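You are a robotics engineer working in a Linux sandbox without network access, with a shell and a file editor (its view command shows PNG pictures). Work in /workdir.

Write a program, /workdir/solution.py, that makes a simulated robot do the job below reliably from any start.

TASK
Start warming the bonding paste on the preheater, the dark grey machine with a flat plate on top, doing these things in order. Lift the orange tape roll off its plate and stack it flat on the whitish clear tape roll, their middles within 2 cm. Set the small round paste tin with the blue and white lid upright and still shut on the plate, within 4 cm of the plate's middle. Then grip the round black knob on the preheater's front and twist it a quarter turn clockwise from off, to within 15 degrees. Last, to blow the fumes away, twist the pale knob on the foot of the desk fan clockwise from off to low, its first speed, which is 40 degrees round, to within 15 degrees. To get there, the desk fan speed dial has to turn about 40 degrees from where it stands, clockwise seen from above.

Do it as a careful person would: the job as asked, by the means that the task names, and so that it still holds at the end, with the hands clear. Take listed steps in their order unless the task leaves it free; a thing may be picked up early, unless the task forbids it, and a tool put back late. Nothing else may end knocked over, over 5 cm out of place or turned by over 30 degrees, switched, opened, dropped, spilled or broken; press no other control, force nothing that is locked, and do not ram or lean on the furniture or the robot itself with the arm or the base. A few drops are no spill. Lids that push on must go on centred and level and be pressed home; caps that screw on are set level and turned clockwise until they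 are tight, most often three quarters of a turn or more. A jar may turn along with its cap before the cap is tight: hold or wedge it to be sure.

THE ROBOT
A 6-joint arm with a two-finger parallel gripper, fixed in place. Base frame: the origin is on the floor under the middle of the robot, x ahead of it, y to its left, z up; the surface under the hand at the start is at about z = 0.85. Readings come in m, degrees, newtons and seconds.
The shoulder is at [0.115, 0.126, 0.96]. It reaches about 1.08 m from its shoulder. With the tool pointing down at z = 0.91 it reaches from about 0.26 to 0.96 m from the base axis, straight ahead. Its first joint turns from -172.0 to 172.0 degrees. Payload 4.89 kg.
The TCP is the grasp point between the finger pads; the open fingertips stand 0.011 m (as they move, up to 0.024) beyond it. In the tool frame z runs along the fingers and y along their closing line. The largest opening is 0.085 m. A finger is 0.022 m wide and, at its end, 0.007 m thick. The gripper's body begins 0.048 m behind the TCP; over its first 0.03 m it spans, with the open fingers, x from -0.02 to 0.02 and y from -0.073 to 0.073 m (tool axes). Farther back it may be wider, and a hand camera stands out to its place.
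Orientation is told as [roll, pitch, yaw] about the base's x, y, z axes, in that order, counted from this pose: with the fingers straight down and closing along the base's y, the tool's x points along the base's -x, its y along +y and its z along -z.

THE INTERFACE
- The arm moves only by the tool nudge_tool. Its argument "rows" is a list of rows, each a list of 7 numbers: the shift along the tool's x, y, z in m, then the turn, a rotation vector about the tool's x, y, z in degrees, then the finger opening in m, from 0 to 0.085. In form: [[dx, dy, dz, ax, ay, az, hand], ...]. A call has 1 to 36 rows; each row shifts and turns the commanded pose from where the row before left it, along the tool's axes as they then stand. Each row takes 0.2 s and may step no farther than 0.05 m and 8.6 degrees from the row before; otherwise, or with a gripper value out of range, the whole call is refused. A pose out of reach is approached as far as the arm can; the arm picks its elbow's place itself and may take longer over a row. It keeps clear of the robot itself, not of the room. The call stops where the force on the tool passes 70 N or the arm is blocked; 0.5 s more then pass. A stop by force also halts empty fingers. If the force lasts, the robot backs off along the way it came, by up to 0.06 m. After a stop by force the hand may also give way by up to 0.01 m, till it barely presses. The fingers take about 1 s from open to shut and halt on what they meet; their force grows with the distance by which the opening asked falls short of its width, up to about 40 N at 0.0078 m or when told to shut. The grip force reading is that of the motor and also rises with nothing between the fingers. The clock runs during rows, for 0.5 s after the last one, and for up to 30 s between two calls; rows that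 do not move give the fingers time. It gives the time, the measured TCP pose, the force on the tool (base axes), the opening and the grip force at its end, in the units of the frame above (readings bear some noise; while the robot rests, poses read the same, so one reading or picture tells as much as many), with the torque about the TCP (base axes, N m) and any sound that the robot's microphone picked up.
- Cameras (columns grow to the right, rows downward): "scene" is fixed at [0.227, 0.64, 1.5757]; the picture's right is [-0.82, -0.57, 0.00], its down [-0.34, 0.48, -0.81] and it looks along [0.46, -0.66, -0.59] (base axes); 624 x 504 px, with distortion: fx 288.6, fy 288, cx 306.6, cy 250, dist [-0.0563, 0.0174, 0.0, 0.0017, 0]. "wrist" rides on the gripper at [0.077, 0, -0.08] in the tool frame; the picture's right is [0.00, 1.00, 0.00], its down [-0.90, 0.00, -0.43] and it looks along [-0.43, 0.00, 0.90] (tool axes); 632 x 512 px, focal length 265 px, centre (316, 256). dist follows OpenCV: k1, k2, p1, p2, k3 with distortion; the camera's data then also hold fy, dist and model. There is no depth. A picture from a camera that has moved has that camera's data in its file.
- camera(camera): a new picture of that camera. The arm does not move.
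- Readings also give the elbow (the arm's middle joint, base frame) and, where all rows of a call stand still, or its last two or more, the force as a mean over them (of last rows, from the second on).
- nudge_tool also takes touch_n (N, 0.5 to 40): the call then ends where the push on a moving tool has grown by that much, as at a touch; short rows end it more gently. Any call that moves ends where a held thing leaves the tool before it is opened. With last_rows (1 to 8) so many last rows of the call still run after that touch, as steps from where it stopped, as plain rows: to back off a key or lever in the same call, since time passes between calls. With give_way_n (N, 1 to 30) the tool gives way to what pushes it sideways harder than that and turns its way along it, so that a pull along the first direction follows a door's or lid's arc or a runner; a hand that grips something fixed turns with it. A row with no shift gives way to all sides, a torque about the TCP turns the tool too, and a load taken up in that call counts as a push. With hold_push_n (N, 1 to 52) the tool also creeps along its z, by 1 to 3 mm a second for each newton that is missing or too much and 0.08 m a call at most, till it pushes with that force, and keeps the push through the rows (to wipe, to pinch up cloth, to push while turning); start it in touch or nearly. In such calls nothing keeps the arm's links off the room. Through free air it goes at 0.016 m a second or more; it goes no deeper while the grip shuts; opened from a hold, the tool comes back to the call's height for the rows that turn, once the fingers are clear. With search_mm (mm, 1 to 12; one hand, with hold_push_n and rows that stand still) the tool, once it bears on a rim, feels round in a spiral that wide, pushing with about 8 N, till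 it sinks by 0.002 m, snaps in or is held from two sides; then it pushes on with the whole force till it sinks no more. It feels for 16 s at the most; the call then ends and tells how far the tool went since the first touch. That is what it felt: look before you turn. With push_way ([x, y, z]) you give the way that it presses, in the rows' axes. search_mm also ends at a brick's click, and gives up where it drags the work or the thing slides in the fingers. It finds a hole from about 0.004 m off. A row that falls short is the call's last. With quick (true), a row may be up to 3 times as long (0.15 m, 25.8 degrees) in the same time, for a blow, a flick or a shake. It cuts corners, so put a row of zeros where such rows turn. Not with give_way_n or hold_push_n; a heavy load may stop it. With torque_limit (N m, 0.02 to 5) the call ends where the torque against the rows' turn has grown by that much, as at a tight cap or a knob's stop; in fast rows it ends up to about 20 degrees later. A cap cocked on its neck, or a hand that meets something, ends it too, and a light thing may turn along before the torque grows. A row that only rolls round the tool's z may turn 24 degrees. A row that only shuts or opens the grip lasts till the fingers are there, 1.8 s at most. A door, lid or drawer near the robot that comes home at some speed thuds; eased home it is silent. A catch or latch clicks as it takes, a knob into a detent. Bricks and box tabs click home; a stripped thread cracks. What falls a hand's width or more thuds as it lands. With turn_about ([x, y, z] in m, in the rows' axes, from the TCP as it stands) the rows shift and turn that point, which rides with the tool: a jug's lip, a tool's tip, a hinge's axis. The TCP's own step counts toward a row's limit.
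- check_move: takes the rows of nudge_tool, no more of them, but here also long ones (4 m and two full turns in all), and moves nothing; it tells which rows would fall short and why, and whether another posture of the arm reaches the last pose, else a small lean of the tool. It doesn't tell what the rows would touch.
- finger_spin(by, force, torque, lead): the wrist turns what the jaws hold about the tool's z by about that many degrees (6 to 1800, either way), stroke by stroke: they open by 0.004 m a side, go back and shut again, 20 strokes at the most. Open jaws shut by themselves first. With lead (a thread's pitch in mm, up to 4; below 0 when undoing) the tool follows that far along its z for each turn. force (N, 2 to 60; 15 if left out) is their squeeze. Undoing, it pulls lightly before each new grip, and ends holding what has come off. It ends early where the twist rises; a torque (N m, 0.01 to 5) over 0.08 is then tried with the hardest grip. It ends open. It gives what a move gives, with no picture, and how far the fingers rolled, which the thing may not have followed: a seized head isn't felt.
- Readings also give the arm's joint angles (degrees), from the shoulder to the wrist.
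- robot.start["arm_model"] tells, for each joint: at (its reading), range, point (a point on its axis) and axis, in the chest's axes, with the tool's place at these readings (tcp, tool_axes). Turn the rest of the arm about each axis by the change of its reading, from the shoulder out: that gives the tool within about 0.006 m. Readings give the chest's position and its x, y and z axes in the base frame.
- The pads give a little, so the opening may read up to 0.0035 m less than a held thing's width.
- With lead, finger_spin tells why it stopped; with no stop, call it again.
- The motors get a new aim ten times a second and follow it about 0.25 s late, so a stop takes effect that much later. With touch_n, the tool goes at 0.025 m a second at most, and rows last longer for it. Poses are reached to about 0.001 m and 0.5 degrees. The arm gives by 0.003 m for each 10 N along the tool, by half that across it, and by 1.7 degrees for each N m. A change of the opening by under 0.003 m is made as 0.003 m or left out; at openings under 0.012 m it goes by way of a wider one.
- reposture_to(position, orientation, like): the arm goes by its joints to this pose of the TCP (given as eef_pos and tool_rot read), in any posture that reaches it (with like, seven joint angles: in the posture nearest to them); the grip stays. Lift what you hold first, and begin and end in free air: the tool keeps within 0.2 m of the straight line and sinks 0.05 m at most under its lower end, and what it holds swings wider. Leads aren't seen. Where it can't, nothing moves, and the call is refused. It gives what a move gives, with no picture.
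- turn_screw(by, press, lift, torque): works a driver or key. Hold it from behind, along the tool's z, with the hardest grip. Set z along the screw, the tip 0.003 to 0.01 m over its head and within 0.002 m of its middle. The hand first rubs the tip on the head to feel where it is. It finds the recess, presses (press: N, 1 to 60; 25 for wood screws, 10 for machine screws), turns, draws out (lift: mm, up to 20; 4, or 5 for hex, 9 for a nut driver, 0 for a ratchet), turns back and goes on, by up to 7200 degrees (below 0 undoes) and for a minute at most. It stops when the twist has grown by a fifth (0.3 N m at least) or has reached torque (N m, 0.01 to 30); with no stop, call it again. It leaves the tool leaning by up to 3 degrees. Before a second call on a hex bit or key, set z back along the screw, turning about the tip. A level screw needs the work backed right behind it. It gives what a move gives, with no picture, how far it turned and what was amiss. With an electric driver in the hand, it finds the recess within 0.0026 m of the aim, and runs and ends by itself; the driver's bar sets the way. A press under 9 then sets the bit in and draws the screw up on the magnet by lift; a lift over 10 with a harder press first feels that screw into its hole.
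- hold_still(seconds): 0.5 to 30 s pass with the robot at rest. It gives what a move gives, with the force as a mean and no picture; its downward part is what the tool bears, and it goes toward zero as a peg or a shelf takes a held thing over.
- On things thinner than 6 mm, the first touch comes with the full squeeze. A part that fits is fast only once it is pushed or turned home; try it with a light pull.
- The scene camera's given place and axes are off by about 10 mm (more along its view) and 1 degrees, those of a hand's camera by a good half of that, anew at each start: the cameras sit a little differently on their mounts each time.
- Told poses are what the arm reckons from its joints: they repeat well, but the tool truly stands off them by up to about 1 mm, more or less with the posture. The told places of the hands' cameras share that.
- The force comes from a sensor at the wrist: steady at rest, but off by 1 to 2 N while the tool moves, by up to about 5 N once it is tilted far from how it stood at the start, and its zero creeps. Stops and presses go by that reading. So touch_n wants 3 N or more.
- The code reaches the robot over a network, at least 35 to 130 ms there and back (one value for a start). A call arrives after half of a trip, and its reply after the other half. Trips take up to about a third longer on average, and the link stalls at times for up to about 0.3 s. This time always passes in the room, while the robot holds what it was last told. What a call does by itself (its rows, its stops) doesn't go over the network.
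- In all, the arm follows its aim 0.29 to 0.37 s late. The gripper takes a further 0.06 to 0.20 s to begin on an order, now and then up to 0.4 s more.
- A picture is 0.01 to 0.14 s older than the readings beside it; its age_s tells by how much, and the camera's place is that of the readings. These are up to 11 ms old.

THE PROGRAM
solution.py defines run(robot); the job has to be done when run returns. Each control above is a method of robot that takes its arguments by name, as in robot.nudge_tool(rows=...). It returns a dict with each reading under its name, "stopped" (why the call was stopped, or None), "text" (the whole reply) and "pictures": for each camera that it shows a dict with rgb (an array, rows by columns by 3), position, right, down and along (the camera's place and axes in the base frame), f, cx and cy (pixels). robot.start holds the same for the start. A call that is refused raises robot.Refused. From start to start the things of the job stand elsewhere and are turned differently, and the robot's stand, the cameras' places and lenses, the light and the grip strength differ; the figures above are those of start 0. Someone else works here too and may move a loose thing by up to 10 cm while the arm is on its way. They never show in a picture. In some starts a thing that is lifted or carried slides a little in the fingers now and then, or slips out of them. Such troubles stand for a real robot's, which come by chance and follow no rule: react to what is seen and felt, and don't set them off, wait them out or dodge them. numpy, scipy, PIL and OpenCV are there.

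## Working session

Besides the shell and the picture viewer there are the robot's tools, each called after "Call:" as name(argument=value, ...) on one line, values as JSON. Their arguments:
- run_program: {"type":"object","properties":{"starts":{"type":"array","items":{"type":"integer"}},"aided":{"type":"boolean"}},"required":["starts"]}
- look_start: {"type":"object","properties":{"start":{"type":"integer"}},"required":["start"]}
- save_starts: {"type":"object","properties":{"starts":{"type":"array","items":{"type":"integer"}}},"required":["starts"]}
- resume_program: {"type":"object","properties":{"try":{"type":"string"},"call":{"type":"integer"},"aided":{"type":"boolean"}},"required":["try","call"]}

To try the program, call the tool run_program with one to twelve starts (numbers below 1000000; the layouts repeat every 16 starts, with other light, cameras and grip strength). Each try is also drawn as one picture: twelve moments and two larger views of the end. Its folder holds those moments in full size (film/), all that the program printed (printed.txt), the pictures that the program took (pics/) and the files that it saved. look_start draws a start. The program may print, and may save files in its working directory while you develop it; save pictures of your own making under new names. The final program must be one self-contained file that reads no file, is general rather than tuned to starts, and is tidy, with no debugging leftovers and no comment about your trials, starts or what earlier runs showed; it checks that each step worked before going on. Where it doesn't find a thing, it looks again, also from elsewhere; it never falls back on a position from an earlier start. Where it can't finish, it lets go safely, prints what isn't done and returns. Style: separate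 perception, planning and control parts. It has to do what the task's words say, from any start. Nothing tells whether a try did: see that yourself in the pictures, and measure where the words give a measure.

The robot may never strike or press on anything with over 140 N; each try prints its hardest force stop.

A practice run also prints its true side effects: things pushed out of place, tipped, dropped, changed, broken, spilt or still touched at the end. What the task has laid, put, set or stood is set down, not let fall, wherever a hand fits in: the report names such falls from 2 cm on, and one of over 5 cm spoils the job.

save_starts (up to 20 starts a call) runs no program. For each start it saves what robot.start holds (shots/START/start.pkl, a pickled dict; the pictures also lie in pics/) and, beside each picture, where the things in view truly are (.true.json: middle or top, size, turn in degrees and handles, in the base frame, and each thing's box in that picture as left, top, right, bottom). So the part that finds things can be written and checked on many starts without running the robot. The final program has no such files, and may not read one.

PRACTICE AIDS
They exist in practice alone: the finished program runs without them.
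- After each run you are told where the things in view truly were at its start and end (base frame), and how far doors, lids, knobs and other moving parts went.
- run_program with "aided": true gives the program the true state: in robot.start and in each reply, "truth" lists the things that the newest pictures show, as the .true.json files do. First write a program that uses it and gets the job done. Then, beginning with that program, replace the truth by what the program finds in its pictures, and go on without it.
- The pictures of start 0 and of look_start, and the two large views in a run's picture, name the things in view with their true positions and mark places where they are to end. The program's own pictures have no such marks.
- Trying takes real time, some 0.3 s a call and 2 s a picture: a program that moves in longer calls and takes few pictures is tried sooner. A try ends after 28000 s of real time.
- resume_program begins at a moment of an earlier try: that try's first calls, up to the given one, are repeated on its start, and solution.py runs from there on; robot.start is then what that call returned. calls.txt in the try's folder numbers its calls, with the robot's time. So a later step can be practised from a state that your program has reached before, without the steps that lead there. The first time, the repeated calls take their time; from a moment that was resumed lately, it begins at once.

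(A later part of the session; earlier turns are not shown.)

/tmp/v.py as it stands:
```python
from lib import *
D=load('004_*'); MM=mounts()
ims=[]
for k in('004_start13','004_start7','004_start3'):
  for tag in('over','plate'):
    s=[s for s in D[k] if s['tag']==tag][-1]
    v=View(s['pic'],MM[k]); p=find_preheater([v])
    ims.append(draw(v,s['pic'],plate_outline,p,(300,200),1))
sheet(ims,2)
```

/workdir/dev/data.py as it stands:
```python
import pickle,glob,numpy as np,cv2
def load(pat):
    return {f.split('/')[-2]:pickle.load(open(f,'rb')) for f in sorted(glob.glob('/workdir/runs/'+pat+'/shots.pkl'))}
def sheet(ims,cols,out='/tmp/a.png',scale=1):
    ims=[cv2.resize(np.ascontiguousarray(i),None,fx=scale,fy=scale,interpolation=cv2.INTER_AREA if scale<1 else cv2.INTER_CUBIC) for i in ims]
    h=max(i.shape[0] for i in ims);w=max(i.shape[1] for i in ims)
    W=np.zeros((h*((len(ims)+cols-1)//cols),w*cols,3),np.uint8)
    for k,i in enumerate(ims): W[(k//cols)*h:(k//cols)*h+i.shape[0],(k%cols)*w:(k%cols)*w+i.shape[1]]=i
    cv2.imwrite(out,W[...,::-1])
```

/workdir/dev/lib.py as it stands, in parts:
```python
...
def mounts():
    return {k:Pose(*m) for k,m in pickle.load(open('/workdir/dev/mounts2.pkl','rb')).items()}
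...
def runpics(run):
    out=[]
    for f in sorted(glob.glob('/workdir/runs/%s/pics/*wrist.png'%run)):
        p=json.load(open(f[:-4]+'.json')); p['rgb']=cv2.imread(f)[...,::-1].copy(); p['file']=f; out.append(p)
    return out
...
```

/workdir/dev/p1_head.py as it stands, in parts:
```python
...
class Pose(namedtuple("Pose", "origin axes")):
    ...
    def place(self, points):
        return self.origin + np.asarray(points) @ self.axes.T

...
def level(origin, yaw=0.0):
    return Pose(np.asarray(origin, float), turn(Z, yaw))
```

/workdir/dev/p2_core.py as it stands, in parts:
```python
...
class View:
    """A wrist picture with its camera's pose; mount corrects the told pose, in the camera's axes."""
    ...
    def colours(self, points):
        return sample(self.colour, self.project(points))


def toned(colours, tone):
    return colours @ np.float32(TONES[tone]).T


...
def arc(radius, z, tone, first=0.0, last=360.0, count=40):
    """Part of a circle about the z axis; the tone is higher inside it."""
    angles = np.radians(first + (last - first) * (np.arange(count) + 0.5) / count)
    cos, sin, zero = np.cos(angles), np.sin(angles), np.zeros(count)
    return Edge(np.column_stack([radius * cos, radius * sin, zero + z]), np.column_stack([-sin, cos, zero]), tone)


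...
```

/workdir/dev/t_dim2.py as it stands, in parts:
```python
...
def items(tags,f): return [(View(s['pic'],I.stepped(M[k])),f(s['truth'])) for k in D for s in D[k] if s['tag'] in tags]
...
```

```bash
cd /workdir/dev && cat p6_job.py; cat hook.py; cat inject.py; cat lib.py
```

```text
# ----------------------------------------------------------------------------------------------
# The job
# ----------------------------------------------------------------------------------------------

SLANTS = (0, 0, 10, -10, 5, -5, 15, -15)    # each round of a step looks from this much farther round
STACK_SLACK, TIN_SLACK = 0.010, 0.025
KNOB_TURN, KNOB_SLACK = 90.0, 6.0
DIAL_TURN, DIAL_SLACK = 46.0, 4.0           # the first speed sets in at 40 degrees, so go a little past


class Job:
    """Each step looks first. It returns True if its work is done, and otherwise has a go at it."""

    def __init__(self, robot):
        self.arm = Arm(robot)
        self.lookouts = survey_poses()
        self.slant = 0
        self.mount = self.fixtures = self.knob = self.dial_off = None
        self.overview = []
        self.last_seen = {}     # poses of the loose things, by the function that finds them
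        self.load = None        # the transfer under way, while its thing is in the fingers
        self.way_out = None     # the pose to back off to, while the fingers are at a knob

    # Getting about and looking

    def travel(self, goal, opening=WIDE_OPEN):
        first, *rest = plan_route(self.fixtures, self.arm.aim, goal, opening)
        self.arm.move(first)
        self.arm.opening = opening
        self.arm.move(*rest)

    def look(self):
        return View(self.arm.picture(), self.mount)

    def look_at(self, target, distance, pitch, *azimuths):
        views = []
        for azimuth in azimuths:
            self.travel(plan_viewpoint(self.fixtures, target, distance, pitch, azimuth + self.slant))
            views.append(self.look())
        return views

    def sightings(self, find):
        """Where a thing may be: where it was last seen, then where new pictures of the bench show it."""
        yield self.last_seen.get(find) or find(self.overview)
        for _ in range(3):
            self.travel(next(self.lookouts))
            yield find([self.look()])

    def locate(self, find, name):
        """Find a loose thing and measure it from two sides; returns its pose and those views."""
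        for pose in self.sightings(find):
            for _ in range(3):
                if pose is None:
                    break
                target = pose.origin
                views = self.look_at(target, 0.22, 52, -22, 22)
                pose = find(views, target)
                if pose and level_distance(pose.origin, target) < 0.04:
                    self.last_seen[find] = pose
                    return pose, views
        raise Mishap(f"the {name} is not to be seen")

    def clear_roll_top(self, *views):
        """The middle of the clear roll's top. While it is hidden, it is where it was last seen."""
        known = self.last_seen[find_clear_roll]
        self.last_seen[find_clear_roll] = find_clear_roll(views, known.origin) or known
        return self.last_seen[find_clear_roll].origin + CLEAR_HEIGHT * Z

    # Handling things

    def transfer(self, thing, source, views, target, follow_target=None):
        """Move a thing to the target; follow_target tells from a view where that is by now."""
        plans = plan_transfers(self.fixtures, thing, source, views, level(target), self.overview)
        plan = next((plan for plan in plans if self.arm.reaches(key_poses(plan))), None)
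        if plan is None:
            raise Mishap(f"the {thing.name} is out of reach")
        self.pick_up(plan)
        self.set_down(plan, self.line_up(plan, follow_target))

    def pick_up(self, plan):
        thing, source = plan.thing, plan.source
        self.travel(source.stepped([0, 0, thing.height + HOVER, 0, 0, 0]).carry(plan.grip), thing.opening)
        seen = thing.find([self.look()], source.origin)
        if seen and level_distance(seen.origin, source.origin) > 0.006:
            self.last_seen[thing.find] = seen
            raise Mishap(f"the {thing.name} has been moved")
        short = self.arm.feel(source.carry(plan.grip))
        if short > 0.004:
            raise Mishap(f"the fingers met something on their way to the {thing.name}")
        if short:
            self.arm.move(self.arm.aim.shifted(0.002 * Z))
        self.arm.set_fingers(SHUT)
        self.check_hold(thing.width, thing.name)
        self.load = plan
        self.arm.move(source.lifted_to(plan.carry_z).carry(plan.grip), stride=0.02)

    def line_up(self, plan, follow_target):
        """Bring the load over its target, looking on the way down; returns the tool's pose to set it down."""
        thing, target, height = plan.thing, plan.target, plan.carry_z
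        lowest = min(height, target.origin[2] + HOVER)
        for _ in range(6):
            self.check_hold(thing.width, thing.name)
            self.arm.move(target.lifted_to(height).carry(plan.grip), stride=0.025)
            view = self.look()
            spot = follow_target(view) if follow_target else target.origin
            if level_distance(spot, target.origin) > 0.015:
                target, height = rank_stands(self.fixtures, self.overview, thing, level(spot), plan.grip)[0][1], plan.carry_z
            elif height > lowest:
                target, height = Pose(spot, target.axes), lowest
            else:
                expected = self.arm.pose.carry(plan.grip.inverted())
                slid = ((find_held(view, thing.outline, expected) or expected).origin - expected.origin) * [1, 1, 0]
                return Pose(spot - slid, target.axes).carry(plan.grip)
        raise Mishap(f"the place for the {thing.name} does not stay put")

    def set_down(self, plan, pose):
        thing, overshoot = plan.thing, 0.008
        self.arm.move(pose.lifted_to(self.arm.aim.origin[2]), stride=0.02)
        short = self.arm.feel(pose.shifted(-overshoot * Z))
        self.check_hold(thing.width, thing.name)
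        if not 0 < short < overshoot + thing.height:
            raise Mishap(f"the {thing.name} did not come to rest where it should")
        self.let_go(thing.opening)

    def check_hold(self, width, name):
        if not self.arm.holds(width):
            raise Mishap(f"the {name} is not in the fingers")

    def twist(self, plan, name):
        self.travel(plan.standoff, plan.opening)
        self.way_out = plan.standoff
        if self.arm.feel(plan.grip) > 0.002:
            raise Mishap(f"the fingers met something on their way to the {name}")
        self.arm.set_fingers(SHUT)
        self.check_hold(plan.width, name)
        self.arm.swing(plan.pivot, plan.axis, plan.degrees)
        self.way_out = self.arm.aim.carry(plan.grip.relative(plan.standoff))
        self.let_go(plan.opening)

    def let_go(self, opening):
        """Open the fingers and draw the hand clear."""
        self.arm.set_fingers(opening)
        if self.load:
            middle = self.arm.pose.carry(self.load.grip.inverted()).origin
            self.last_seen[self.load.thing.find] = level(middle).lifted_to(self.fixtures.floor(middle))
        self.arm.follow([self.way_out or cruising(self.arm.aim.shifted(HOVER * Z))], 0.02, 5.0)
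        self.load = self.way_out = None

    def free_hand(self):
        """After a mishap: put what is still held back where it came from, and let go."""
        width = self.arm.reading["opening"]
        if self.load and width > 0.004:
            home = self.load.source.carry(self.load.grip)
            height = home.origin[2] + self.load.carry_z - self.load.source.origin[2]
            self.arm.follow([self.arm.aim.lifted_to(height), home.lifted_to(height)], 0.025, 7.0)
            self.arm.feel(self.arm.aim.lifted_to(home.origin[2] - 0.004))
        self.let_go(min(width + 0.02, WIDE_OPEN) if self.arm.opening == SHUT else self.arm.opening)

    # The steps

    def survey(self):
        pictures = []
        for _ in range(3):
            self.travel(next(self.lookouts))
            pictures.append(self.arm.picture())
        self.mount = self.mount or find_mount(pictures)
        self.overview = [View(picture, self.mount) for picture in reversed(pictures)]
        preheater, foot = find_preheater(self.overview), find_fan_foot(self.overview)
        dial = foot and find_dial(self.overview, foot)
        if not (self.mount and preheater and dial):
            raise Mishap("the hand, the preheater and the fan do not all show clearly")
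        self.fixtures = Fixtures(preheater, foot, dial)
        return True

    def stack_rolls(self):
        roll, views = self.locate(find_orange_roll, ORANGE_ROLL.name)
        below = self.last_seen.get(find_clear_roll)
        if below and level_distance(roll.origin, below.origin) < 2 * ROLL_RADIUS and 0.003 < roll.origin[2] - BENCH_Z < 0.03:
            top = self.clear_roll_top(*views)
        else:
            top = self.locate(find_clear_roll, "clear tape roll")[0].origin + CLEAR_HEIGHT * Z
        if rests_at(roll, top, STACK_SLACK):
            return True
        self.transfer(ORANGE_ROLL, roll, views, top, self.clear_roll_top)
        return False

    def place_tin(self):
        tin, views = self.locate(find_tin, TIN.name)
        if rests_at(tin, self.fixtures.preheater.origin, TIN_SLACK):
            return True
        self.transfer(TIN, tin, views, self.fixtures.preheater.origin)
        return False

    def turn_on_heat(self):
        preheater = self.fixtures.preheater
        ahead = bearing(preheater.axes[:, 0])
        panel = preheater.place([-PANEL_SETBACK, 0, KNOB_HEIGHT - PLATE_HEIGHT])
        rough = self.knob or find_knob(self.look_at(panel, 0.22, 33, ahead), preheater)
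        views = rough and self.look_at(rough.origin, 0.17, 30, ahead - 20, ahead + 20)
        self.knob = self.knob or (views and find_knob(views, preheater))
        turned = self.knob and read_knob(views, self.knob)
        if turned is None:
            raise Mishap("the preheater's knob does not show clearly")
        if abs(turned - KNOB_TURN) < KNOB_SLACK:
            return True
        self.twist(plan_knob_twist(self.knob, KNOB_TURN - turned), "preheater's knob")
        return False

    def turn_on_fan(self):
        target = self.fixtures.dial.origin + DIAL_HEIGHT * Z
        dial = find_dial(self.look_at(target, 0.24, 35, bearing(target) - 18, bearing(target) + 22), self.fixtures.foot)
        if dial is None:
            raise Mishap("the fan's dial does not show clearly")
        self.dial_off = self.dial_off or dial
        missing = wrap(DIAL_TURN + bearing(self.dial_off.relative(dial).axes[:, 0]), 180)
        if abs(missing) < DIAL_SLACK:
            return True
        self.twist(plan_dial_twist(self.fixtures, dial, missing), "fan's dial")
        return False

    def complete(self, step):
        """Repeat a step until it finds its work done; returns False if it never does."""
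        for self.slant in SLANTS:
            try:
                if step():
                    return True
            except (Mishap, self.arm.robot.Refused) as mishap:
                print(f"Looking again: {mishap}")
                self.free_hand()
        return False

    def withdraw(self):
        rest = Pose(np.array([0.56, 0.05, 1.2]), aimed(75, 0))
        self.arm.follow(plan_route(self.fixtures, self.arm.aim, rest, self.arm.opening), 0.04, 7.0)


def rests_at(pose, spot, slack):
    return level_distance(pose.origin, spot) < slack and abs(pose.origin[2] - spot[2]) < 0.005 and pose.tilt < 5


def run(robot):
    job = Job(robot)
    steps = [(job.survey, "find the preheater and the fan"),
             (job.stack_rolls, "stack the orange roll on the clear one"),
             (job.place_tin, "set the tin on the plate"),
             (job.turn_on_heat, "turn the preheater's knob"),
             (job.turn_on_fan, "turn the fan to low"),
             (job.place_tin, "see that the tin is still on the plate"),
             (job.stack_rolls, "see that the rolls are still stacked")]
    while steps and job.complete(steps[0][0]):
        steps.pop(0)
    job.withdraw()
    print("Not done: " + "; ".join(words for _, words in steps) if steps else "The job is done.")


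# ---- dev logging ----
import time as _t
_log=open('log.txt','w')
def _f(v):
    if isinstance(v,Pose): return '[%s t%.1f y%.1f]'%(' '.join('%.4f'%x for x in v.origin),v.tilt,bearing(v.axes[:,0]))
    if isinstance(v,float): return '%.4f'%v
    return str(v)[:160]
def _say(*a): _log.write(' '.join(_f(x) for x in a)+'\n'); _log.flush()
_bf=best_fit
def best_fit(fits,least):
    import sys
    r=_bf(fits,least); fs=sorted(fits,key=lambda f:-f.support)
    o=[f.support for f in fs if np.linalg.norm(f.pose.origin-fs[0].pose.origin)>.012]
    fr=sys._getframe(1); nm=fr.f_code.co_name
    if nm=='fit_round': nm=fr.f_back.f_code.co_name+':'+fr.f_locals['outline'].__name__
    _say('  fit',nm,r,'sup %.2f 2nd %.2f'%(fs[0].support if fs else 0,o[0] if o else 0)); return r
def _wrap(cls,n):
    f=getattr(cls,n)
    def g(self,*a,**k):
        if cls is Job: _say('>',n,*[x for x in a if isinstance(x,(str,float))],*([a[0].source,a[0].target,a[0].grip] if a and isinstance(a[0],Transfer) else []),*([a[0].grip,float(a[0].degrees)] if a and isinstance(a[0],Twist) else []))
        try: r=f(self,*a,**k)
        except Mishap as m: _say('! ',n,m); raise
        if cls is Arm:
            d=self.reading
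            if n=='picture': _say('  pic',self.robot_pics()) 
            elif n=='reaches': _say('  reach',r)
            else: _say('   ',d['clock'],n,d['eef_pos'],d['tool_rot'],'F',d['contact_force'],'T',d['torque'],'o',d['opening'],d['gripper_force'],r if r is not None else '')
        return r
    setattr(cls,n,g)
_n=[0]
def _pics(self): _n[0]+=1; return _n[0]
Arm.robot_pics=_pics
for n in('follow','feel','set_fingers','picture','reaches'): _wrap(Arm,n)
for n in('survey','stack_rolls','place_tin','turn_on_heat','turn_on_fan','pick_up','line_up','set_down','twist','free_hand','let_go'): _wrap(Job,n)

# ---- dev fault injection ----
import random
_rng=random.Random()
_left={'orange tape roll':1,'paste tin':1}
_job=[None]
_mv=Arm.move
def _move(self,*path,stride=.04):
    j=_job[0]
    if j and j.load and _left[j.load.thing.name] and level_distance(self.aim.origin,path[-1].origin)>.1:
        th=j.load.thing; _left[th.name]-=1
        want=-.1+(_rng.uniform(*RANGE[th.name]))
        ps=sweep([self.aim,*path],stride,7); xs=[j.fixtures.preheater.local(p.carry(j.load.grip.inverted()).origin)[0] for p in ps]
        k=max(1,int(np.argmin(np.abs(np.array(xs)-want))))
        fine=sweep([ps[k-1],ps[min(k+1,len(ps)-1)]],.004,7); xf=[j.fixtures.preheater.local(p.carry(j.load.grip.inverted()).origin)[0] for p in fine]
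        end=fine[int(np.argmin(np.abs(np.array(xf)-want)))]
        _mv(self,end,stride=stride)
        print('DROP',th.name[:6],round(want+.1,3)); _say('DROP',th.name,float(want+.1))
        self.set_fingers(th.width+.006); self.set_fingers(0.0)
        raise Mishap('injected')
    _mv(self,*path,stride=stride)
Arm.move=_move
RANGE={'orange tape roll':(-.08,.02),'paste tin':(-.07,.01)}
def run(robot):
    job=_job[0]=Job(robot)
    print([job.complete(s) for s in(job.survey,job.stack_rolls,job.place_tin)])
    job.withdraw(); job.look()
import glob
src=''.join(open(f).read() for f in sorted(glob.glob('/workdir/dev/p[0-9]_*.py')))
exec(compile(src,'joined','exec'))
from data import *
def draw(view,pic,outline,pose,crop=None,scale=3,gamma=0.7):
    im=(255*(pic['rgb']/255.)**gamma).astype(np.uint8)
    P=np.vstack([view.project(pose.place(e.points)) for e in outline(pose.local(view.camera.origin))])
    c=((P.min(0)+P.max(0))/2).astype(int); hw,hh=crop or (60,60)
    im=cv2.copyMakeBorder(im,400,400,400,400,cv2.BORDER_CONSTANT)
    c=np.clip(c,-50,700)
    sub=cv2.resize(im[c[1]-hh+400:c[1]+hh+400,c[0]-hw+400:c[0]+hw+400],None,fx=scale,fy=scale,interpolation=cv2.INTER_CUBIC)
    for p in P:
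        q=(p-(c-[hw,hh])+.5)*scale-.5
        cv2.circle(sub,(int(round(q[0])),int(round(q[1]))),1,(255,0,0),-1)
    return sub[::-1,::-1]
def tool_of(s): return Pose(np.array(s['read']['eef_pos']),Rotation.from_euler('xyz',s['read']['tool_rot'],degrees=True).as_matrix()@np.diag([-1.,1,-1]))
from scipy.optimize import least_squares
def fitdims(items,make,x0,prior=.003,reaches=(4,3,2,2)):
    """items: (view,pose); make(x,eye)->edges"""
    x=np.array(x0,float)
    for reach in reaches:
        obs=[(v,p,p.local(v.camera.origin),[match_edge(v,e,p,reach) for e in make(x,p.local(v.camera.origin))]) for v,p in items]
        def res(x):
            return np.concatenate([((v.project(p.place(e.points))-px)*nr).sum(1)*w for v,p,eye,m in obs for e,(px,nr,w) in zip(make(x,eye),m)]+[(x-x0)/prior])
        R=least_squares(res,x,loss='soft_l1',x_scale=1e-3,diff_step=1e-3); x=R.x
    return np.round(x,4), np.round([np.mean([m[i][2].mean() for *_,m in obs]) for i in range(len(obs[0][3]))],2), round(float(np.median(abs(R.fun))),2)
def mounts():
    return {k:Pose(*m) for k,m in pickle.load(open('/workdir/dev/mounts2.pkl','rb')).items()}
def at_height(p,z): return np.array([p[0],p[1],z])
import json,re
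def runpics(run):
    out=[]
    for f in sorted(glob.glob('/workdir/runs/%s/pics/*wrist.png'%run)):
        p=json.load(open(f[:-4]+'.json')); p['rgb']=cv2.imread(f)[...,::-1].copy(); p['file']=f; out.append(p)
    return out
def runmount(run):
    P=runpics(run); P=[p for p in P if not p['file'].endswith('000_wrist.png')]
    return P,find_mount(P[:3])
```

```bash
cd /workdir/dev && cat v.py; cat data.py; cat t_find.py; cat sumlog.py; ls ../runs; for r in ../runs/009_*; do echo $r; cat $r/printed.txt; done
```

```text
from lib import *
np.set_printoptions(precision=2,suppress=True,linewidth=150)
ims=[]
def hue(c):
    c=np.log(np.maximum(np.exp(c)-10,0)+3); return c-c.mean(-1,keepdims=True)
for run,th,c in [(202,'orange',(.72,.222)),(200,'orange',(.727,.131)),(204,'orange',(.75,.17)),(206,'paste',(.721,-.02))]:
    L=open('/workdir/runs/009_start%d/log.txt'%run).read()
    n=int(re.search(r'DROP %s.*?pic (\d+)'%th,L,re.S)[1])
    P,M=runmount('009_start%d'%run); V=[View(p,M) for p in P[n-1:n+1]]; O=[View(p,M) for p in P[:3]]
    pre=find_preheater(O[::-1])
    front=pre.place(grid(np.linspace(-.32,-.15,12),np.linspace(-.2,.2,20),[-PLATE_HEIGHT]).reshape(-1,3))
    ref=np.median(hue(O[2].colours(front)),axis=0); print(run,ref,[np.median(hue(v.colours(front[v.shows(v.project(front))])),axis=0) for v in O+V])
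    G=grid(c[0]+span(.1,.001)[::-1],c[1]+span(.1,.001)[::-1],[.85])[:,:,0]
    ims.append(np.clip(255*((np.exp(V[0].colours(G))-10).clip(0)/255)**.7,0,255).astype(np.uint8))
    d=np.min([np.linalg.norm(hue(v.colours(G))-ref,axis=-1) for v in V],axis=0)
    ims.append(cv2.applyColorMap(np.uint8(np.clip(d/.4,0,1)*255),cv2.COLORMAP_JET)[...,::-1])
    ims.append(np.dstack([np.uint8(255*clutter(V,G))]*3))
sheet(ims,6)
import pickle,glob,numpy as np,cv2
def load(pat):
    return {f.split('/')[-2]:pickle.load(open(f,'rb')) for f in sorted(glob.glob('/workdir/runs/'+pat+'/shots.pkl'))}
def sheet(ims,cols,out='/tmp/a.png',scale=1):
    ims=[cv2.resize(np.ascontiguousarray(i),None,fx=scale,fy=scale,interpolation=cv2.INTER_AREA if scale<1 else cv2.INTER_CUBIC) for i in ims]
    h=max(i.shape[0] for i in ims);w=max(i.shape[1] for i in ims)
    W=np.zeros((h*((len(ims)+cols-1)//cols),w*cols,3),np.uint8)
    for k,i in enumerate(ims): W[(k//cols)*h:(k//cols)*h+i.shape[0],(k%cols)*w:(k%cols)*w+i.shape[1]]=i
    cv2.imwrite(out,W[...,::-1])
import lib,time,sys
from lib import *
D=load(sys.argv[1]); sel=sys.argv[2].split(',')
try: MM=mounts()
except: MM={}
log=[]
bf=lib.best_fit
def spy(fits,least):
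    fits=sorted(fits,key=lambda f:-f.support)
    other=[f.support for f in fits if np.linalg.norm(f.pose.origin-fits[0].pose.origin)>.012]
    log.append((round(fits[0].support,2) if fits else None,round(other[0],2) if other else 0)); return bf(fits,least)
lib.best_fit=spy
R={}
def rep(name,k,p,t,extra=None):
    e=np.r_[(p.origin-t)*1e3,p.tilt if extra is None else extra] if p else np.full(4,np.nan)
    R.setdefault(name,[]).append((k,e,log[-1],time.time()-t0))
for k,S in D.items():
    if k not in MM: MM[k]=find_mount([s['pic'] for s in S if s['tag'] in('over','plate')]); pickle.dump({k:tuple(m) for k,m in MM.items()},open('mounts2.pkl','wb'))
    V=lambda *tags:[View(s['pic'],MM[k]) for s in S if s['tag'] in tags]
    T=lambda tag:[s for s in S if s['tag']==tag][-1]['truth']
    def c(tag,n):
        t=T(tag)
        if n=='tin': 
            l=t.get('paste tin lid'); return np.array(l['centre'])-[0,0,.015] if l else np.array(t['bonding paste tin']['centre'])-[0,0,.008]
        n={'o':'heat tape roll','c':'clear tape roll'}[n]; return np.array(t[n]['centre'])-[0,0,t[n]['size'][2]/2]
    pre=level(T('over')['preheater plate']['top']); piv=np.array(T('fan')['desk fan speed dial']['pivot']); foot=level(at_height(piv+.064*heading(-25),.85))
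    for name,f,n,tags in [('orange',find_orange_roll,'o',['over','ring','ringhover','stack','end']),('clear',find_clear_roll,'c',['over','ringcarry','ringlow']),('tin',find_tin,'tin',['over','tin','tinhover','tinplaced','end'])]:
        if name in sel:
            for tag in tags:
                t0=time.time(); t=c(tag,n); rep(name+' '+tag,k,f(V(tag),None if tag in('over','end') else t+[.02,.03,0]),t)
    if 'cover' in sel:
        t0=time.time(); t=c('stack','c'); rep('cover',k,find_clear_roll(V('stack'),t+[.01,0,0]),t)
    if 'held' in sel:
        for tag,n,o in [('ringheld','o',orange_outline),('ringcarry','o',orange_outline),('ringlow','o',orange_outline),('tinheld','tin',tin_outline),('tincarry','tin',tin_outline)]:
            t0=time.time(); t=c(tag,n); rep('held '+tag,k,find_held(V(tag)[0],o,level(t+[.004,-.003,.005])),t)
    if 'plate' in sel:
        for tag in('over','plate'):
            t0=time.time(); p=find_preheater(V(tag)); rep('plate '+tag,k,p,pre.origin,p and bearing(p.axes[:,0]))
    if 'knob' in sel:
        for tag in('plate','knobfar','knob'):
            t0=time.time(); p=find_knob(V(tag),pre.shifted([-.002,0,0])); rep('knob '+tag,k,p,T('knob')['preheater dial']['pivot'],0)
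        a=read_knob(V('knobdone'),p); rep('knob read',k,p,p.origin,np.nan if a is None else a-T('knobdone')['preheater dial']['now'])
    if 'fan' in sel:
        t0=time.time(); rep('foot',k,find_fan_foot(V('over')),foot.origin)
        for tag in('over','fanfar','fan','fandone'):
            t0=time.time(); p=find_dial(V(tag),foot); rep('dial '+tag,k,p,piv-[0,0,.001],p and wrap(-bearing(p.axes[:,0])-25-T(tag)['desk fan speed dial']['now'],180))
np.set_printoptions(precision=1,suppress=True,linewidth=200)
for n,L in R.items():
    E=np.array([l[1] for l in L]); bad=[(l[0],l[1],l[2]) for l in L if not (np.abs(l[1])<5).all()]; E=E[(np.abs(E)<5).all(1)]
    print(f'{n:16s}',*(('mean',E.mean(0),'max',np.abs(E).max(0)) if len(E) else ()),'sup',min(l[2][0] or 0 for l in L),'2nd',max(l[2][1] for l in L),'t %.1f'%np.mean([l[3] for l in L]),bad or '')
import sys,glob,re,collections,numpy as np
S=collections.defaultdict(list)
for pat in sys.argv[1:]:
  for d in sorted(glob.glob('/workdir/runs/'+pat)):
    L=open(d+'/log.txt').read().split('\n'); n=d.split('/')[-1]; step=''; Fm=collections.defaultdict(float); notes=[]
    for l in L:
        if l.startswith('> '): step=l.split()[1]+(l.split()[2][:3] if l.split()[1]=='twist' else '')
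        m=re.match(r'  fit (\S+) (None|\[.*\]) sup (\S+) 2nd (\S+)',l)
        if m: S[(step,m[1],m[2]!='None')].append((float(m[3]),float(m[4]),n))
        m=re.search(r' F \[(.*?)\]',l)
        if m: Fm[step]=max(Fm[step],np.linalg.norm([float(x) for x in m[1].split(',')]))
        if l.startswith('! '): notes.append(l[2:90])
    g=[re.findall(r't(\S+) y(\S+?)\]',l) for l in L if l.startswith('> pick_up')]
    print(n,'Fmax %.0f@%s'%max((v,k) for k,v in Fm.items()),'unreach',sum('reach False' in l for l in L),'grips',[(int(float(x[0][1])),int(float(x[1][1])),int(float(x[2][0]))) for x in g],notes)
for k,v in sorted(S.items()):
    a=min(v); print(*k,len(v),'sup %.2f..%.2f'%(a[0],max(v)[0]),a[2][4:],'margin %.2f'%min(x[0]-x[1] for x in v))
002_start0
003_start0
004_start1
004_start11
004_start13
004_start2
004_start3
004_start5
004_start6
004_start7
005_start100
005_start105
006_start112
006_start113
006_start114
006_start115
006_start117
006_start118
006_start119
006_start120
006_start122
006_start123
006_start124
006_start125
007_start117
007_start123
007_start13
008_start117
009_start200
009_start201
009_start202
009_start203
009_start204
009_start205
009_start206
009_start207
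../runs/009_start200
DROP orange -0.047
Looking again: injected
Looking again: stopped in row 1: the held thing left the tool; the commanded pose is now the measured one
Looking again: the orange tape roll did not come to rest where it should
Looking again: the orange tape roll did not come to rest where it should
Looking again: the orange tape roll did not come to rest where it should
Looking again: the orange tape roll did not come to rest where it should
Looking again: the orange tape roll has been moved
Looking again: the orange tape roll did not come to rest where it should
DROP paste  -0.008
Looking again: injected
[True, False, True]
../runs/009_start201
DROP orange -0.05
Looking again: injected
DROP paste  -0.046
Looking again: injected
Looking again: the paste tin is not to be seen
Looking again: the paste tin is not to be seen
Looking again: the paste tin is not to be seen
Looking again: the paste tin is not to be seen
Looking again: the paste tin is not to be seen
Looking again: the paste tin is not to be seen
Looking again: the paste tin is not to be seen
[True, True, False]
../runs/009_start202
DROP orange -0.058
Looking again: injected
Looking again: the fingers met something on their way to the orange tape roll
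Looking again: the fingers met something on their way to the orange tape roll
Looking again: the fingers met something on their way to the orange tape roll
Looking again: the fingers met something on their way to the orange tape roll
Looking again: the fingers met something on their way to the orange tape roll
Looking again: the fingers met something on their way to the orange tape roll
DROP paste  -0.003
Looking again: injected
Looking again: the paste tin is not to be seen
Looking again: the paste tin is not to be seen
Looking again: the paste tin is not to be seen
Looking again: the paste tin is not to be seen
Looking again: the paste tin is not to be seen
Looking again: the paste tin is not to be seen
Looking again: the paste tin is not to be seen
[True, False, False]
../runs/009_start203
DROP orange -0.03
Looking again: injected
Looking again: the orange tape roll is not to be seen
Looking again: the orange tape roll is not to be seen
Looking again: the orange tape roll did not come to rest where it should
Looking again: the orange tape roll is not to be seen
Looking again: the orange tape roll is not to be seen
Looking again: the orange tape roll is not to be seen
DROP paste  -0.065
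Looking again: injected
[True, False, True]
../runs/009_start204
DROP orange -0.061
Looking again: injected
Looking again: the orange tape roll has been moved
Looking again: the orange tape roll has been moved
DROP paste  -0.002
Looking again: injected
Looking again: the paste tin is not to be seen
Looking again: the paste tin is not to be seen
Looking again: the paste tin is not to be seen
Looking again: the paste tin is not to be seen
Looking again: the paste tin is not to be seen
Looking again: the paste tin is not to be seen
Looking again: the paste tin is not to be seen
[True, True, False]
../runs/009_start205
DROP orange 0.001
Looking again: injected
Looking again: the orange tape roll is not to be seen
Looking again: the orange tape roll is not to be seen
Looking again: the orange tape roll is not to be seen
Looking again: the orange tape roll is not to be seen
Looking again: the orange tape roll is not to be seen
Looking again: the orange tape roll is not to be seen
Looking again: the orange tape roll is not to be seen
DROP paste  -0.014
Looking again: injected
[True, False, True]
../runs/009_start206
Looking again: stopped in row 1: the held thing left the tool; the commanded pose is now the measured one
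DROP paste  -0.01
Looking again: injected
Looking again: the paste tin is not to be seen
Looking again: the paste tin is not to be seen
Looking again: the paste tin is not to be seen
Looking again: the paste tin is not to be seen
Looking again: the paste tin is not to be seen
Looking again: the paste tin is not to be seen
Looking again: the paste tin is not to be seen
[True, True, False]
../runs/009_start207
Looking again: the orange tape roll has been moved
DROP orange 0.011
Looking again: injected
DROP paste  -0.067
Looking again: injected
[True, True, True]
```

View /workdir/start0/pics/000_scene.png

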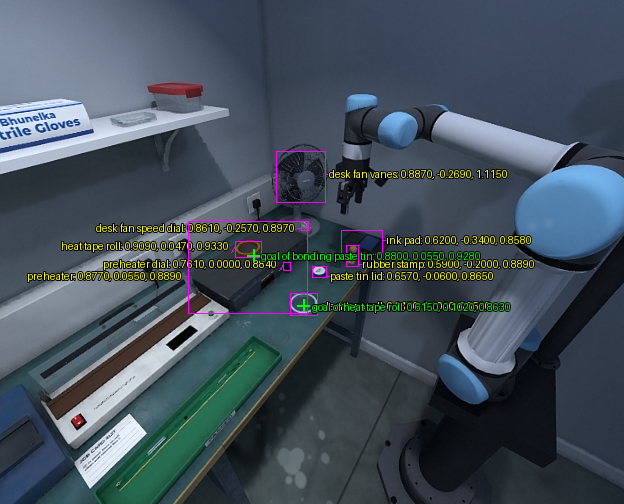

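```bash
cd /workdir/runs; ls 009_start203 009_start203/film | head -40; cat 009_start203/log.txt | sed -n 1,80p | cut -c1-220
```

```text
009_start203:
calls.txt
film
film.png
log.txt
pics
printed.txt
solution.py

009_start203/film:
00_0s.png
01_29s.png
02_51s.png
03_77s.png
04_100s.png
05_126s.png
06_157s.png
07_200s.png
08_253s.png
09_317s.png
10_393s.png
11_473s.png
> survey
    0.0000 follow [0.4068, 0.2109, 1.1589] [0.0, -0.1, 0.0] F [0.0, 0.0, 0.0] T [0.0, 0.0, 0.0] o 0.0852 0.0000 
    2.6000 follow [0.5598, -0.0797, 1.22] [0.1, -19.6, 0.2] F [-0.5, 1.0, -0.2] T [-0.15, -0.05, -0.06] o 0.0852 0.1000 
    3.5000 set_fingers [0.5599, -0.0797, 1.22] [0.0, -19.7, 0.2] F [-0.4, 0.7, 0.4] T [-0.1, -0.02, -0.04] o 0.0852 0.1000 
  pic 1
    3.5000 follow [0.5599, -0.0797, 1.22] [0.0, -19.7, 0.2] F [-0.4, 0.7, 0.4] T [-0.1, -0.02, -0.04] o 0.0852 0.1000 
    6.2000 follow [0.5613, 0.2806, 1.2201] [-0.2, -20.3, -0.1] F [-0.5, 0.1, 0.7] T [-0.01, -0.04, -0.02] o 0.0852 0.2000 
    7.2000 set_fingers [0.5614, 0.2806, 1.2203] [0.0, -20.3, -0.1] F [-0.2, -0.1, 0.6] T [0.0, 0.0, -0.02] o 0.0852 0.1000 
  pic 2
    7.2000 follow [0.5614, 0.2806, 1.2203] [0.0, -20.3, -0.1] F [-0.2, -0.1, 0.6] T [0.0, 0.0, -0.02] o 0.0852 0.1000 
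    9.1000 follow [0.5598, 0.1004, 1.2201] [0.1, -20.0, 0.1] F [-0.1, 0.6, 0.3] T [-0.09, 0.01, -0.04] o 0.0852 0.0000 
    10.0000 set_fingers [0.5596, 0.0999, 1.2201] [-0.1, -20.0, 0.0] F [0.1, 1.0, 0.6] T [-0.14, 0.06, -0.06] o 0.0852 0.1000 
  pic 3
  fit find_mount [0.0010 0.0020 -0.0035 t0.3 y0.2] sup 0.97 2nd 0.40
  fit find_preheater [0.8798 0.0537 0.9280 t0.0 y-0.2] sup 0.83 2nd 0.58
  fit find_fan_foot [0.9224 -0.2886 0.8500 t0.0 y0.0] sup 0.71 2nd 0.25
  fit find_dial [0.8622 -0.2602 0.8854 t0.0 y0.0] sup 0.71 2nd 0.37
  fit find_dial [0.8628 -0.2601 0.8860 t0.0 y-25.3] sup 0.93 2nd 0.00
> stack_rolls
  fit find_lying:orange_outline [0.8711 -0.0357 0.9280 t0.0 y0.0] sup 0.90 2nd 0.46
    10.0000 follow [0.5596, 0.0999, 1.2201] [-0.1, -20.0, 0.0] F [0.1, 1.0, 0.6] T [-0.14, 0.06, -0.06] o 0.0852 0.1000 
    15.4000 follow [0.8315, -0.0195, 1.0394] [-0.1, -12.1, -22.0] F [0.0, 0.6, 0.3] T [-0.09, 0.02, -0.02] o 0.0852 0.0000 
    16.4000 set_fingers [0.8314, -0.0194, 1.0395] [0.0, -12.3, -22.0] F [-0.3, 0.4, 0.4] T [-0.06, -0.03, -0.02] o 0.0852 0.0000 
  pic 4
    16.4000 follow [0.8314, -0.0194, 1.0395] [0.0, -12.3, -22.0] F [-0.3, 0.4, 0.4] T [-0.06, -0.03, -0.02] o 0.0852 0.0000 
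    18.8000 follow [0.8312, -0.0521, 1.0395] [-0.1, -12.5, 22.0] F [-0.2, 0.9, 0.5] T [-0.13, 0.0, -0.03] o 0.0852 0.1000 
    19.8000 set_fingers [0.8312, -0.0519, 1.0395] [-0.1, -12.5, 22.1] F [-0.3, 1.0, 0.6] T [-0.16, -0.01, -0.02] o 0.0852 0.0000 
  pic 5
  fit find_lying:orange_outline [0.8671 -0.0338 0.9280 t0.0 y0.0] sup 0.68 2nd 0.33
  fit find_clear_roll [0.5580 0.1978 0.8500 t0.0 y0.0] sup 0.96 2nd 0.28
    19.8000 follow [0.8312, -0.0519, 1.0395] [-0.1, -12.5, 22.1] F [-0.3, 1.0, 0.6] T [-0.16, -0.01, -0.02] o 0.0852 0.0000 
    23.7000 follow [0.5184, 0.2145, 0.9619] [0.0, -12.6, -22.0] F [0.0, 0.4, 0.6] T [-0.04, 0.01, -0.02] o 0.0852 0.0000 
    24.6000 set_fingers [0.5187, 0.2144, 0.962] [0.0, -12.6, -21.9] F [0.0, 0.5, 0.7] T [-0.05, 0.01, -0.02] o 0.0852 0.2000 
  pic 6
    25.7000 follow [0.5186, 0.2145, 0.963] [0.0, -12.5, -21.9] F [-0.3, -0.1, 0.8] T [0.02, -0.03, 0.0] o 0.0852 0.0000 
    28.1000 follow [0.5175, 0.1821, 0.9618] [-0.1, -12.6, 21.7] F [-0.1, 1.1, 0.5] T [-0.14, 0.01, -0.03] o 0.0852 0.0000 
    29.1000 set_fingers [0.5175, 0.1821, 0.9619] [-0.1, -12.6, 21.7] F [-0.2, 1.4, 0.6] T [-0.18, -0.01, -0.03] o 0.0852 0.1000 
  pic 7
  fit find_clear_roll [0.5577 0.1979 0.8500 t0.0 y0.0] sup 0.91 2nd 0.18
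  reach True
> pick_up [0.8671 -0.0338 0.9280 t0.0 y0.0] [0.5577 0.1979 0.8620 t0.0 y0.0] [0.0000 0.0420 0.0270 t0.0 y180.0]
    30.3000 follow [0.5177, 0.1822, 0.9631] [-0.1, -12.6, 21.7] F [0.1, 0.9, 0.3] T [-0.12, 0.03, -0.03] o 0.0852 0.0000 
    33.1000 follow [0.8671, 0.0087, 0.9993] [0.2, 0.3, 0.3] F [0.2, 0.0, 0.0] T [-0.02, 0.03, -0.01] o 0.0304 0.0000 
    34.1000 set_fingers [0.8673, 0.0087, 0.9993] [0.2, 0.1, 0.3] F [0.1, 0.0, 0.1] T [0.0, 0.04, 0.0] o 0.0304 0.0000 
  pic 8
  fit find_lying:orange_outline [0.8669 -0.0348 0.9268 t0.4 y-0.0] sup 0.70 2nd 0.34
    38.1000 follow [0.8678, 0.0089, 0.9541] [0.2, 0.1, -0.2] F [0.1, 0.7, 0.4] T [-0.08, 0.01, 0.01] o 0.0304 0.0000 
    38.1000 feel [0.8678, 0.0089, 0.9541] [0.2, 0.1, -0.2] F [0.1, 0.7, 0.4] T [-0.08, 0.01, 0.01] o 0.0304 0.0000 0.0000
    39.7000 set_fingers [0.8678, 0.0089, 0.9542] [0.2, 0.1, -0.1] F [-0.1, 0.5, 0.6] T [-0.02, -0.03, 0.01] o 0.0100 32.4000 
    40.7000 follow [0.8675, 0.0089, 0.9687] [0.2, 0.1, -0.2] F [-0.2, -0.1, -0.4] T [0.04, -0.02, -0.01] o 0.0100 32.9000 
> line_up [0.8671 -0.0338 0.9280 t0.0 y0.0] [0.5577 0.1979 0.8620 t0.0 y0.0] [0.0000 0.0420 0.0270 t0.0 y180.0]
    42.6000 follow [0.7506, 0.0972, 0.9689] [-0.1, -0.1, -0.1] F [0.0, 0.5, -0.1] T [-0.04, -0.01, 0.0] o 0.0100 33.3000 
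DROP orange tape roll -0.0295
    43.8000 set_fingers [0.7506, 0.0972, 0.969] [-0.1, -0.1, -0.1] F [-0.1, 0.0, 0.0] T [0.01, -0.03, 0.0] o 0.0139 0.1000 
    45.6000 set_fingers [0.7506, 0.0972, 0.969] [-0.1, -0.1, -0.1] F [-0.3, 0.3, 0.2] T [-0.03, -0.06, -0.01] o 0.0000 26.0000 
!  line_up injected
!  stack_rolls injected
> free_hand
> let_go 0.0200
    47.0000 set_fingers [0.7506, 0.0972, 0.969] [-0.1, -0.1, -0.1] F [0.0, 0.5, 0.4] T [-0.06, -0.01, -0.01] o 0.0201 0.1000 
    48.1000 follow [0.7504, 0.0974, 1.0037] [-0.1, -0.1, -0.1] F [0.0, 0.2, 0.4] T [-0.03, 0.0, -0.01] o 0.0201 0.0000 
> stack_rolls
    48.1000 follow [0.7504, 0.0974, 1.0037] [-0.1, -0.1, -0.1] F [0.0, 0.2, 0.4] T [-0.03, 0.0, -0.01] o 0.0201 0.0000 
    49.9000 follow [0.7119, 0.0723, 0.9608] [0.0, -12.5, -22.3] F [-0.4, 0.1, 0.7] T [0.0, -0.04, 0.0] o 0.0852 0.1000 
    50.9000 set_fingers [0.712, 0.0724, 0.9607] [0.0, -12.5, -22.2] F [-0.1, 0.4, 0.4] T [-0.05, 0.0, -0.02] o 0.0852 0.0000 
  pic 9
    51.9000 follow [0.7119, 0.0725, 0.9627] [0.0, -12.5, -22.2] F [0.0, 0.3, 0.2] T [-0.04, 0.0, -0.02] o 0.0852 0.1000 
    54.3000 follow [0.7109, 0.0393, 0.9619] [-0.1, -12.7, 21.9] F [0.1, 0.9, 0.5] T [-0.11, 0.04, -0.03] o 0.0852 0.0000 
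    55.3000 set_fingers [0.7108, 0.0394, 0.9619] [-0.1, -12.7, 21.9] F [0.0, 1.1, 0.3] T [-0.15, 0.01, -0.04] o 0.0852 0.1000 
  pic 10
  fit find_lying:orange_outline None sup 0.28 2nd 0.27
    56.7000 follow [0.7105, 0.0393, 0.963] [-0.1, -12.7, 21.9] F [0.2, 0.8, 0.2] T [-0.11, 0.04, -0.03] o 0.0852 0.1000 
    59.1000 follow [0.6199, 0.0489, 1.261] [0.0, -5.1, 0.1] F [-0.1, 0.5, 0.1] T [-0.07, -0.01, -0.02] o 0.0852 0.1000 
    60.0000 set_fingers [0.6201, 0.0489, 1.2607] [0.0, -4.9, 0.1] F [0.0, 0.9, -0.1] T [-0.12, 0.0, -0.02] o 0.0852 0.1000 
  pic 11
  fit find_lying:orange_outline [0.5579 0.1959 0.8620 t0.0 y0.0] sup 0.76 2nd 0.72
    60.0000 follow [0.6201, 0.0489, 1.2607] [0.0, -4.9, 0.1] F [0.0, 0.9, -0.1] T [-0.12, 0.0, -0.02] o 0.0852 0.1000 
    63.0000 follow [0.5178, 0.2125, 0.9735] [-0.1, -12.6, -22.2] F [0.0, 0.0, 1.0] T [0.03, 0.02, -0.01] o 0.0852 0.0000 
    64.0000 set_fingers [0.5179, 0.2125, 0.9738] [0.0, -12.6, -22.2] F [0.4, -0.5, 1.1] T [0.1, 0.08, 0.0] o 0.0852 0.0000 
  pic 12
```

```bash
cd /workdir/dev && cat > v.py <<'E'
from lib import *
np.set_printoptions(precision=2,suppress=True,linewidth=150)
D=load('004_*'); MM=mounts()
for k,S in D.items():
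    V=lambda *tags:[View(s['pic'],MM[k]) for s in S if s['tag'] in tags]
    T=lambda tag:[s for s in S if s['tag']==tag][-1]['truth']
    out=[]
    for n,tags in(('heat tape roll',['over','ring','ringhover','ringheld','ringlow','stack','end']),('clear tape roll',['over'])):
        for tag in tags:
            t=T(tag)[n]; p=level(t['centre']); pts=p.place(arc(.042,t['size'][2]/2,None).points)
            out.append(np.array([np.median(toned(v.colours(pts),'orange')) for v in V(tag)]))
    print(k,*out)
E
python3 v.py
```

```text
004_start1 [0.69 0.69] [0.86] [0.96] [0.95] [0.88] [0.68] [0.78] [ 0.01 -0.01]
004_start11 [0.7  0.72] [0.95] [0.62] [0.47] [0.52] [0.71] [0.98] [-0.02 -0.02]
004_start13 [0.64 0.7 ] [0.9] [0.95] [0.84] [-0.16] [0.59] [0.71] [-0.03 -0.02]
004_start2 [0.63 0.68] [0.88] [0.87] [0.88] [0.7] [0.69] [0.7] [-0. -0.]
004_start3 [0.54 0.57] [0.78] [0.4] [0.32] [0.45] [0.79] [0.72] [-0.01 -0.04]
004_start5 [0.67 0.72] [0.82] [0.87] [0.86] [0.85] [0.62] [0.87] [-0.16 -0.19]
004_start6 [0.68 0.73] [0.87] [0.51] [0.49] [0.44] [0.77] [0.73] [-0.13 -0.18]
004_start7 [0.79 0.79] [0.92] [0.61] [0.4] [0.41] [0.85] [0.7] [-0.03 -0.03]
```

```bash
cd /workdir/dev && cat > v2.py <<'E'
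from lib import *
ims=[]
for run,th in [(200,'orange'),(203,'orange'),(205,'orange'),(202,'orange'),(201,'paste'),(202,'paste'),(204,'paste'),(206,'paste')]:
    L=open('/workdir/runs/009_start%d/log.txt'%run).read()
    n=int(re.search(r'DROP %s.*?pic (\d+)'%th,L,re.S)[1])
    P=[p for p in runpics('009_start%d'%run) if not p['file'].endswith('000_wrist.png')]
    ims.append((255*(P[n-1]['rgb']/255.)**.7).astype(np.uint8)[::-1,::-1][40:400,110:520])
sheet(ims,4)
E
python3 v2.py
```

```text
(no output)
```

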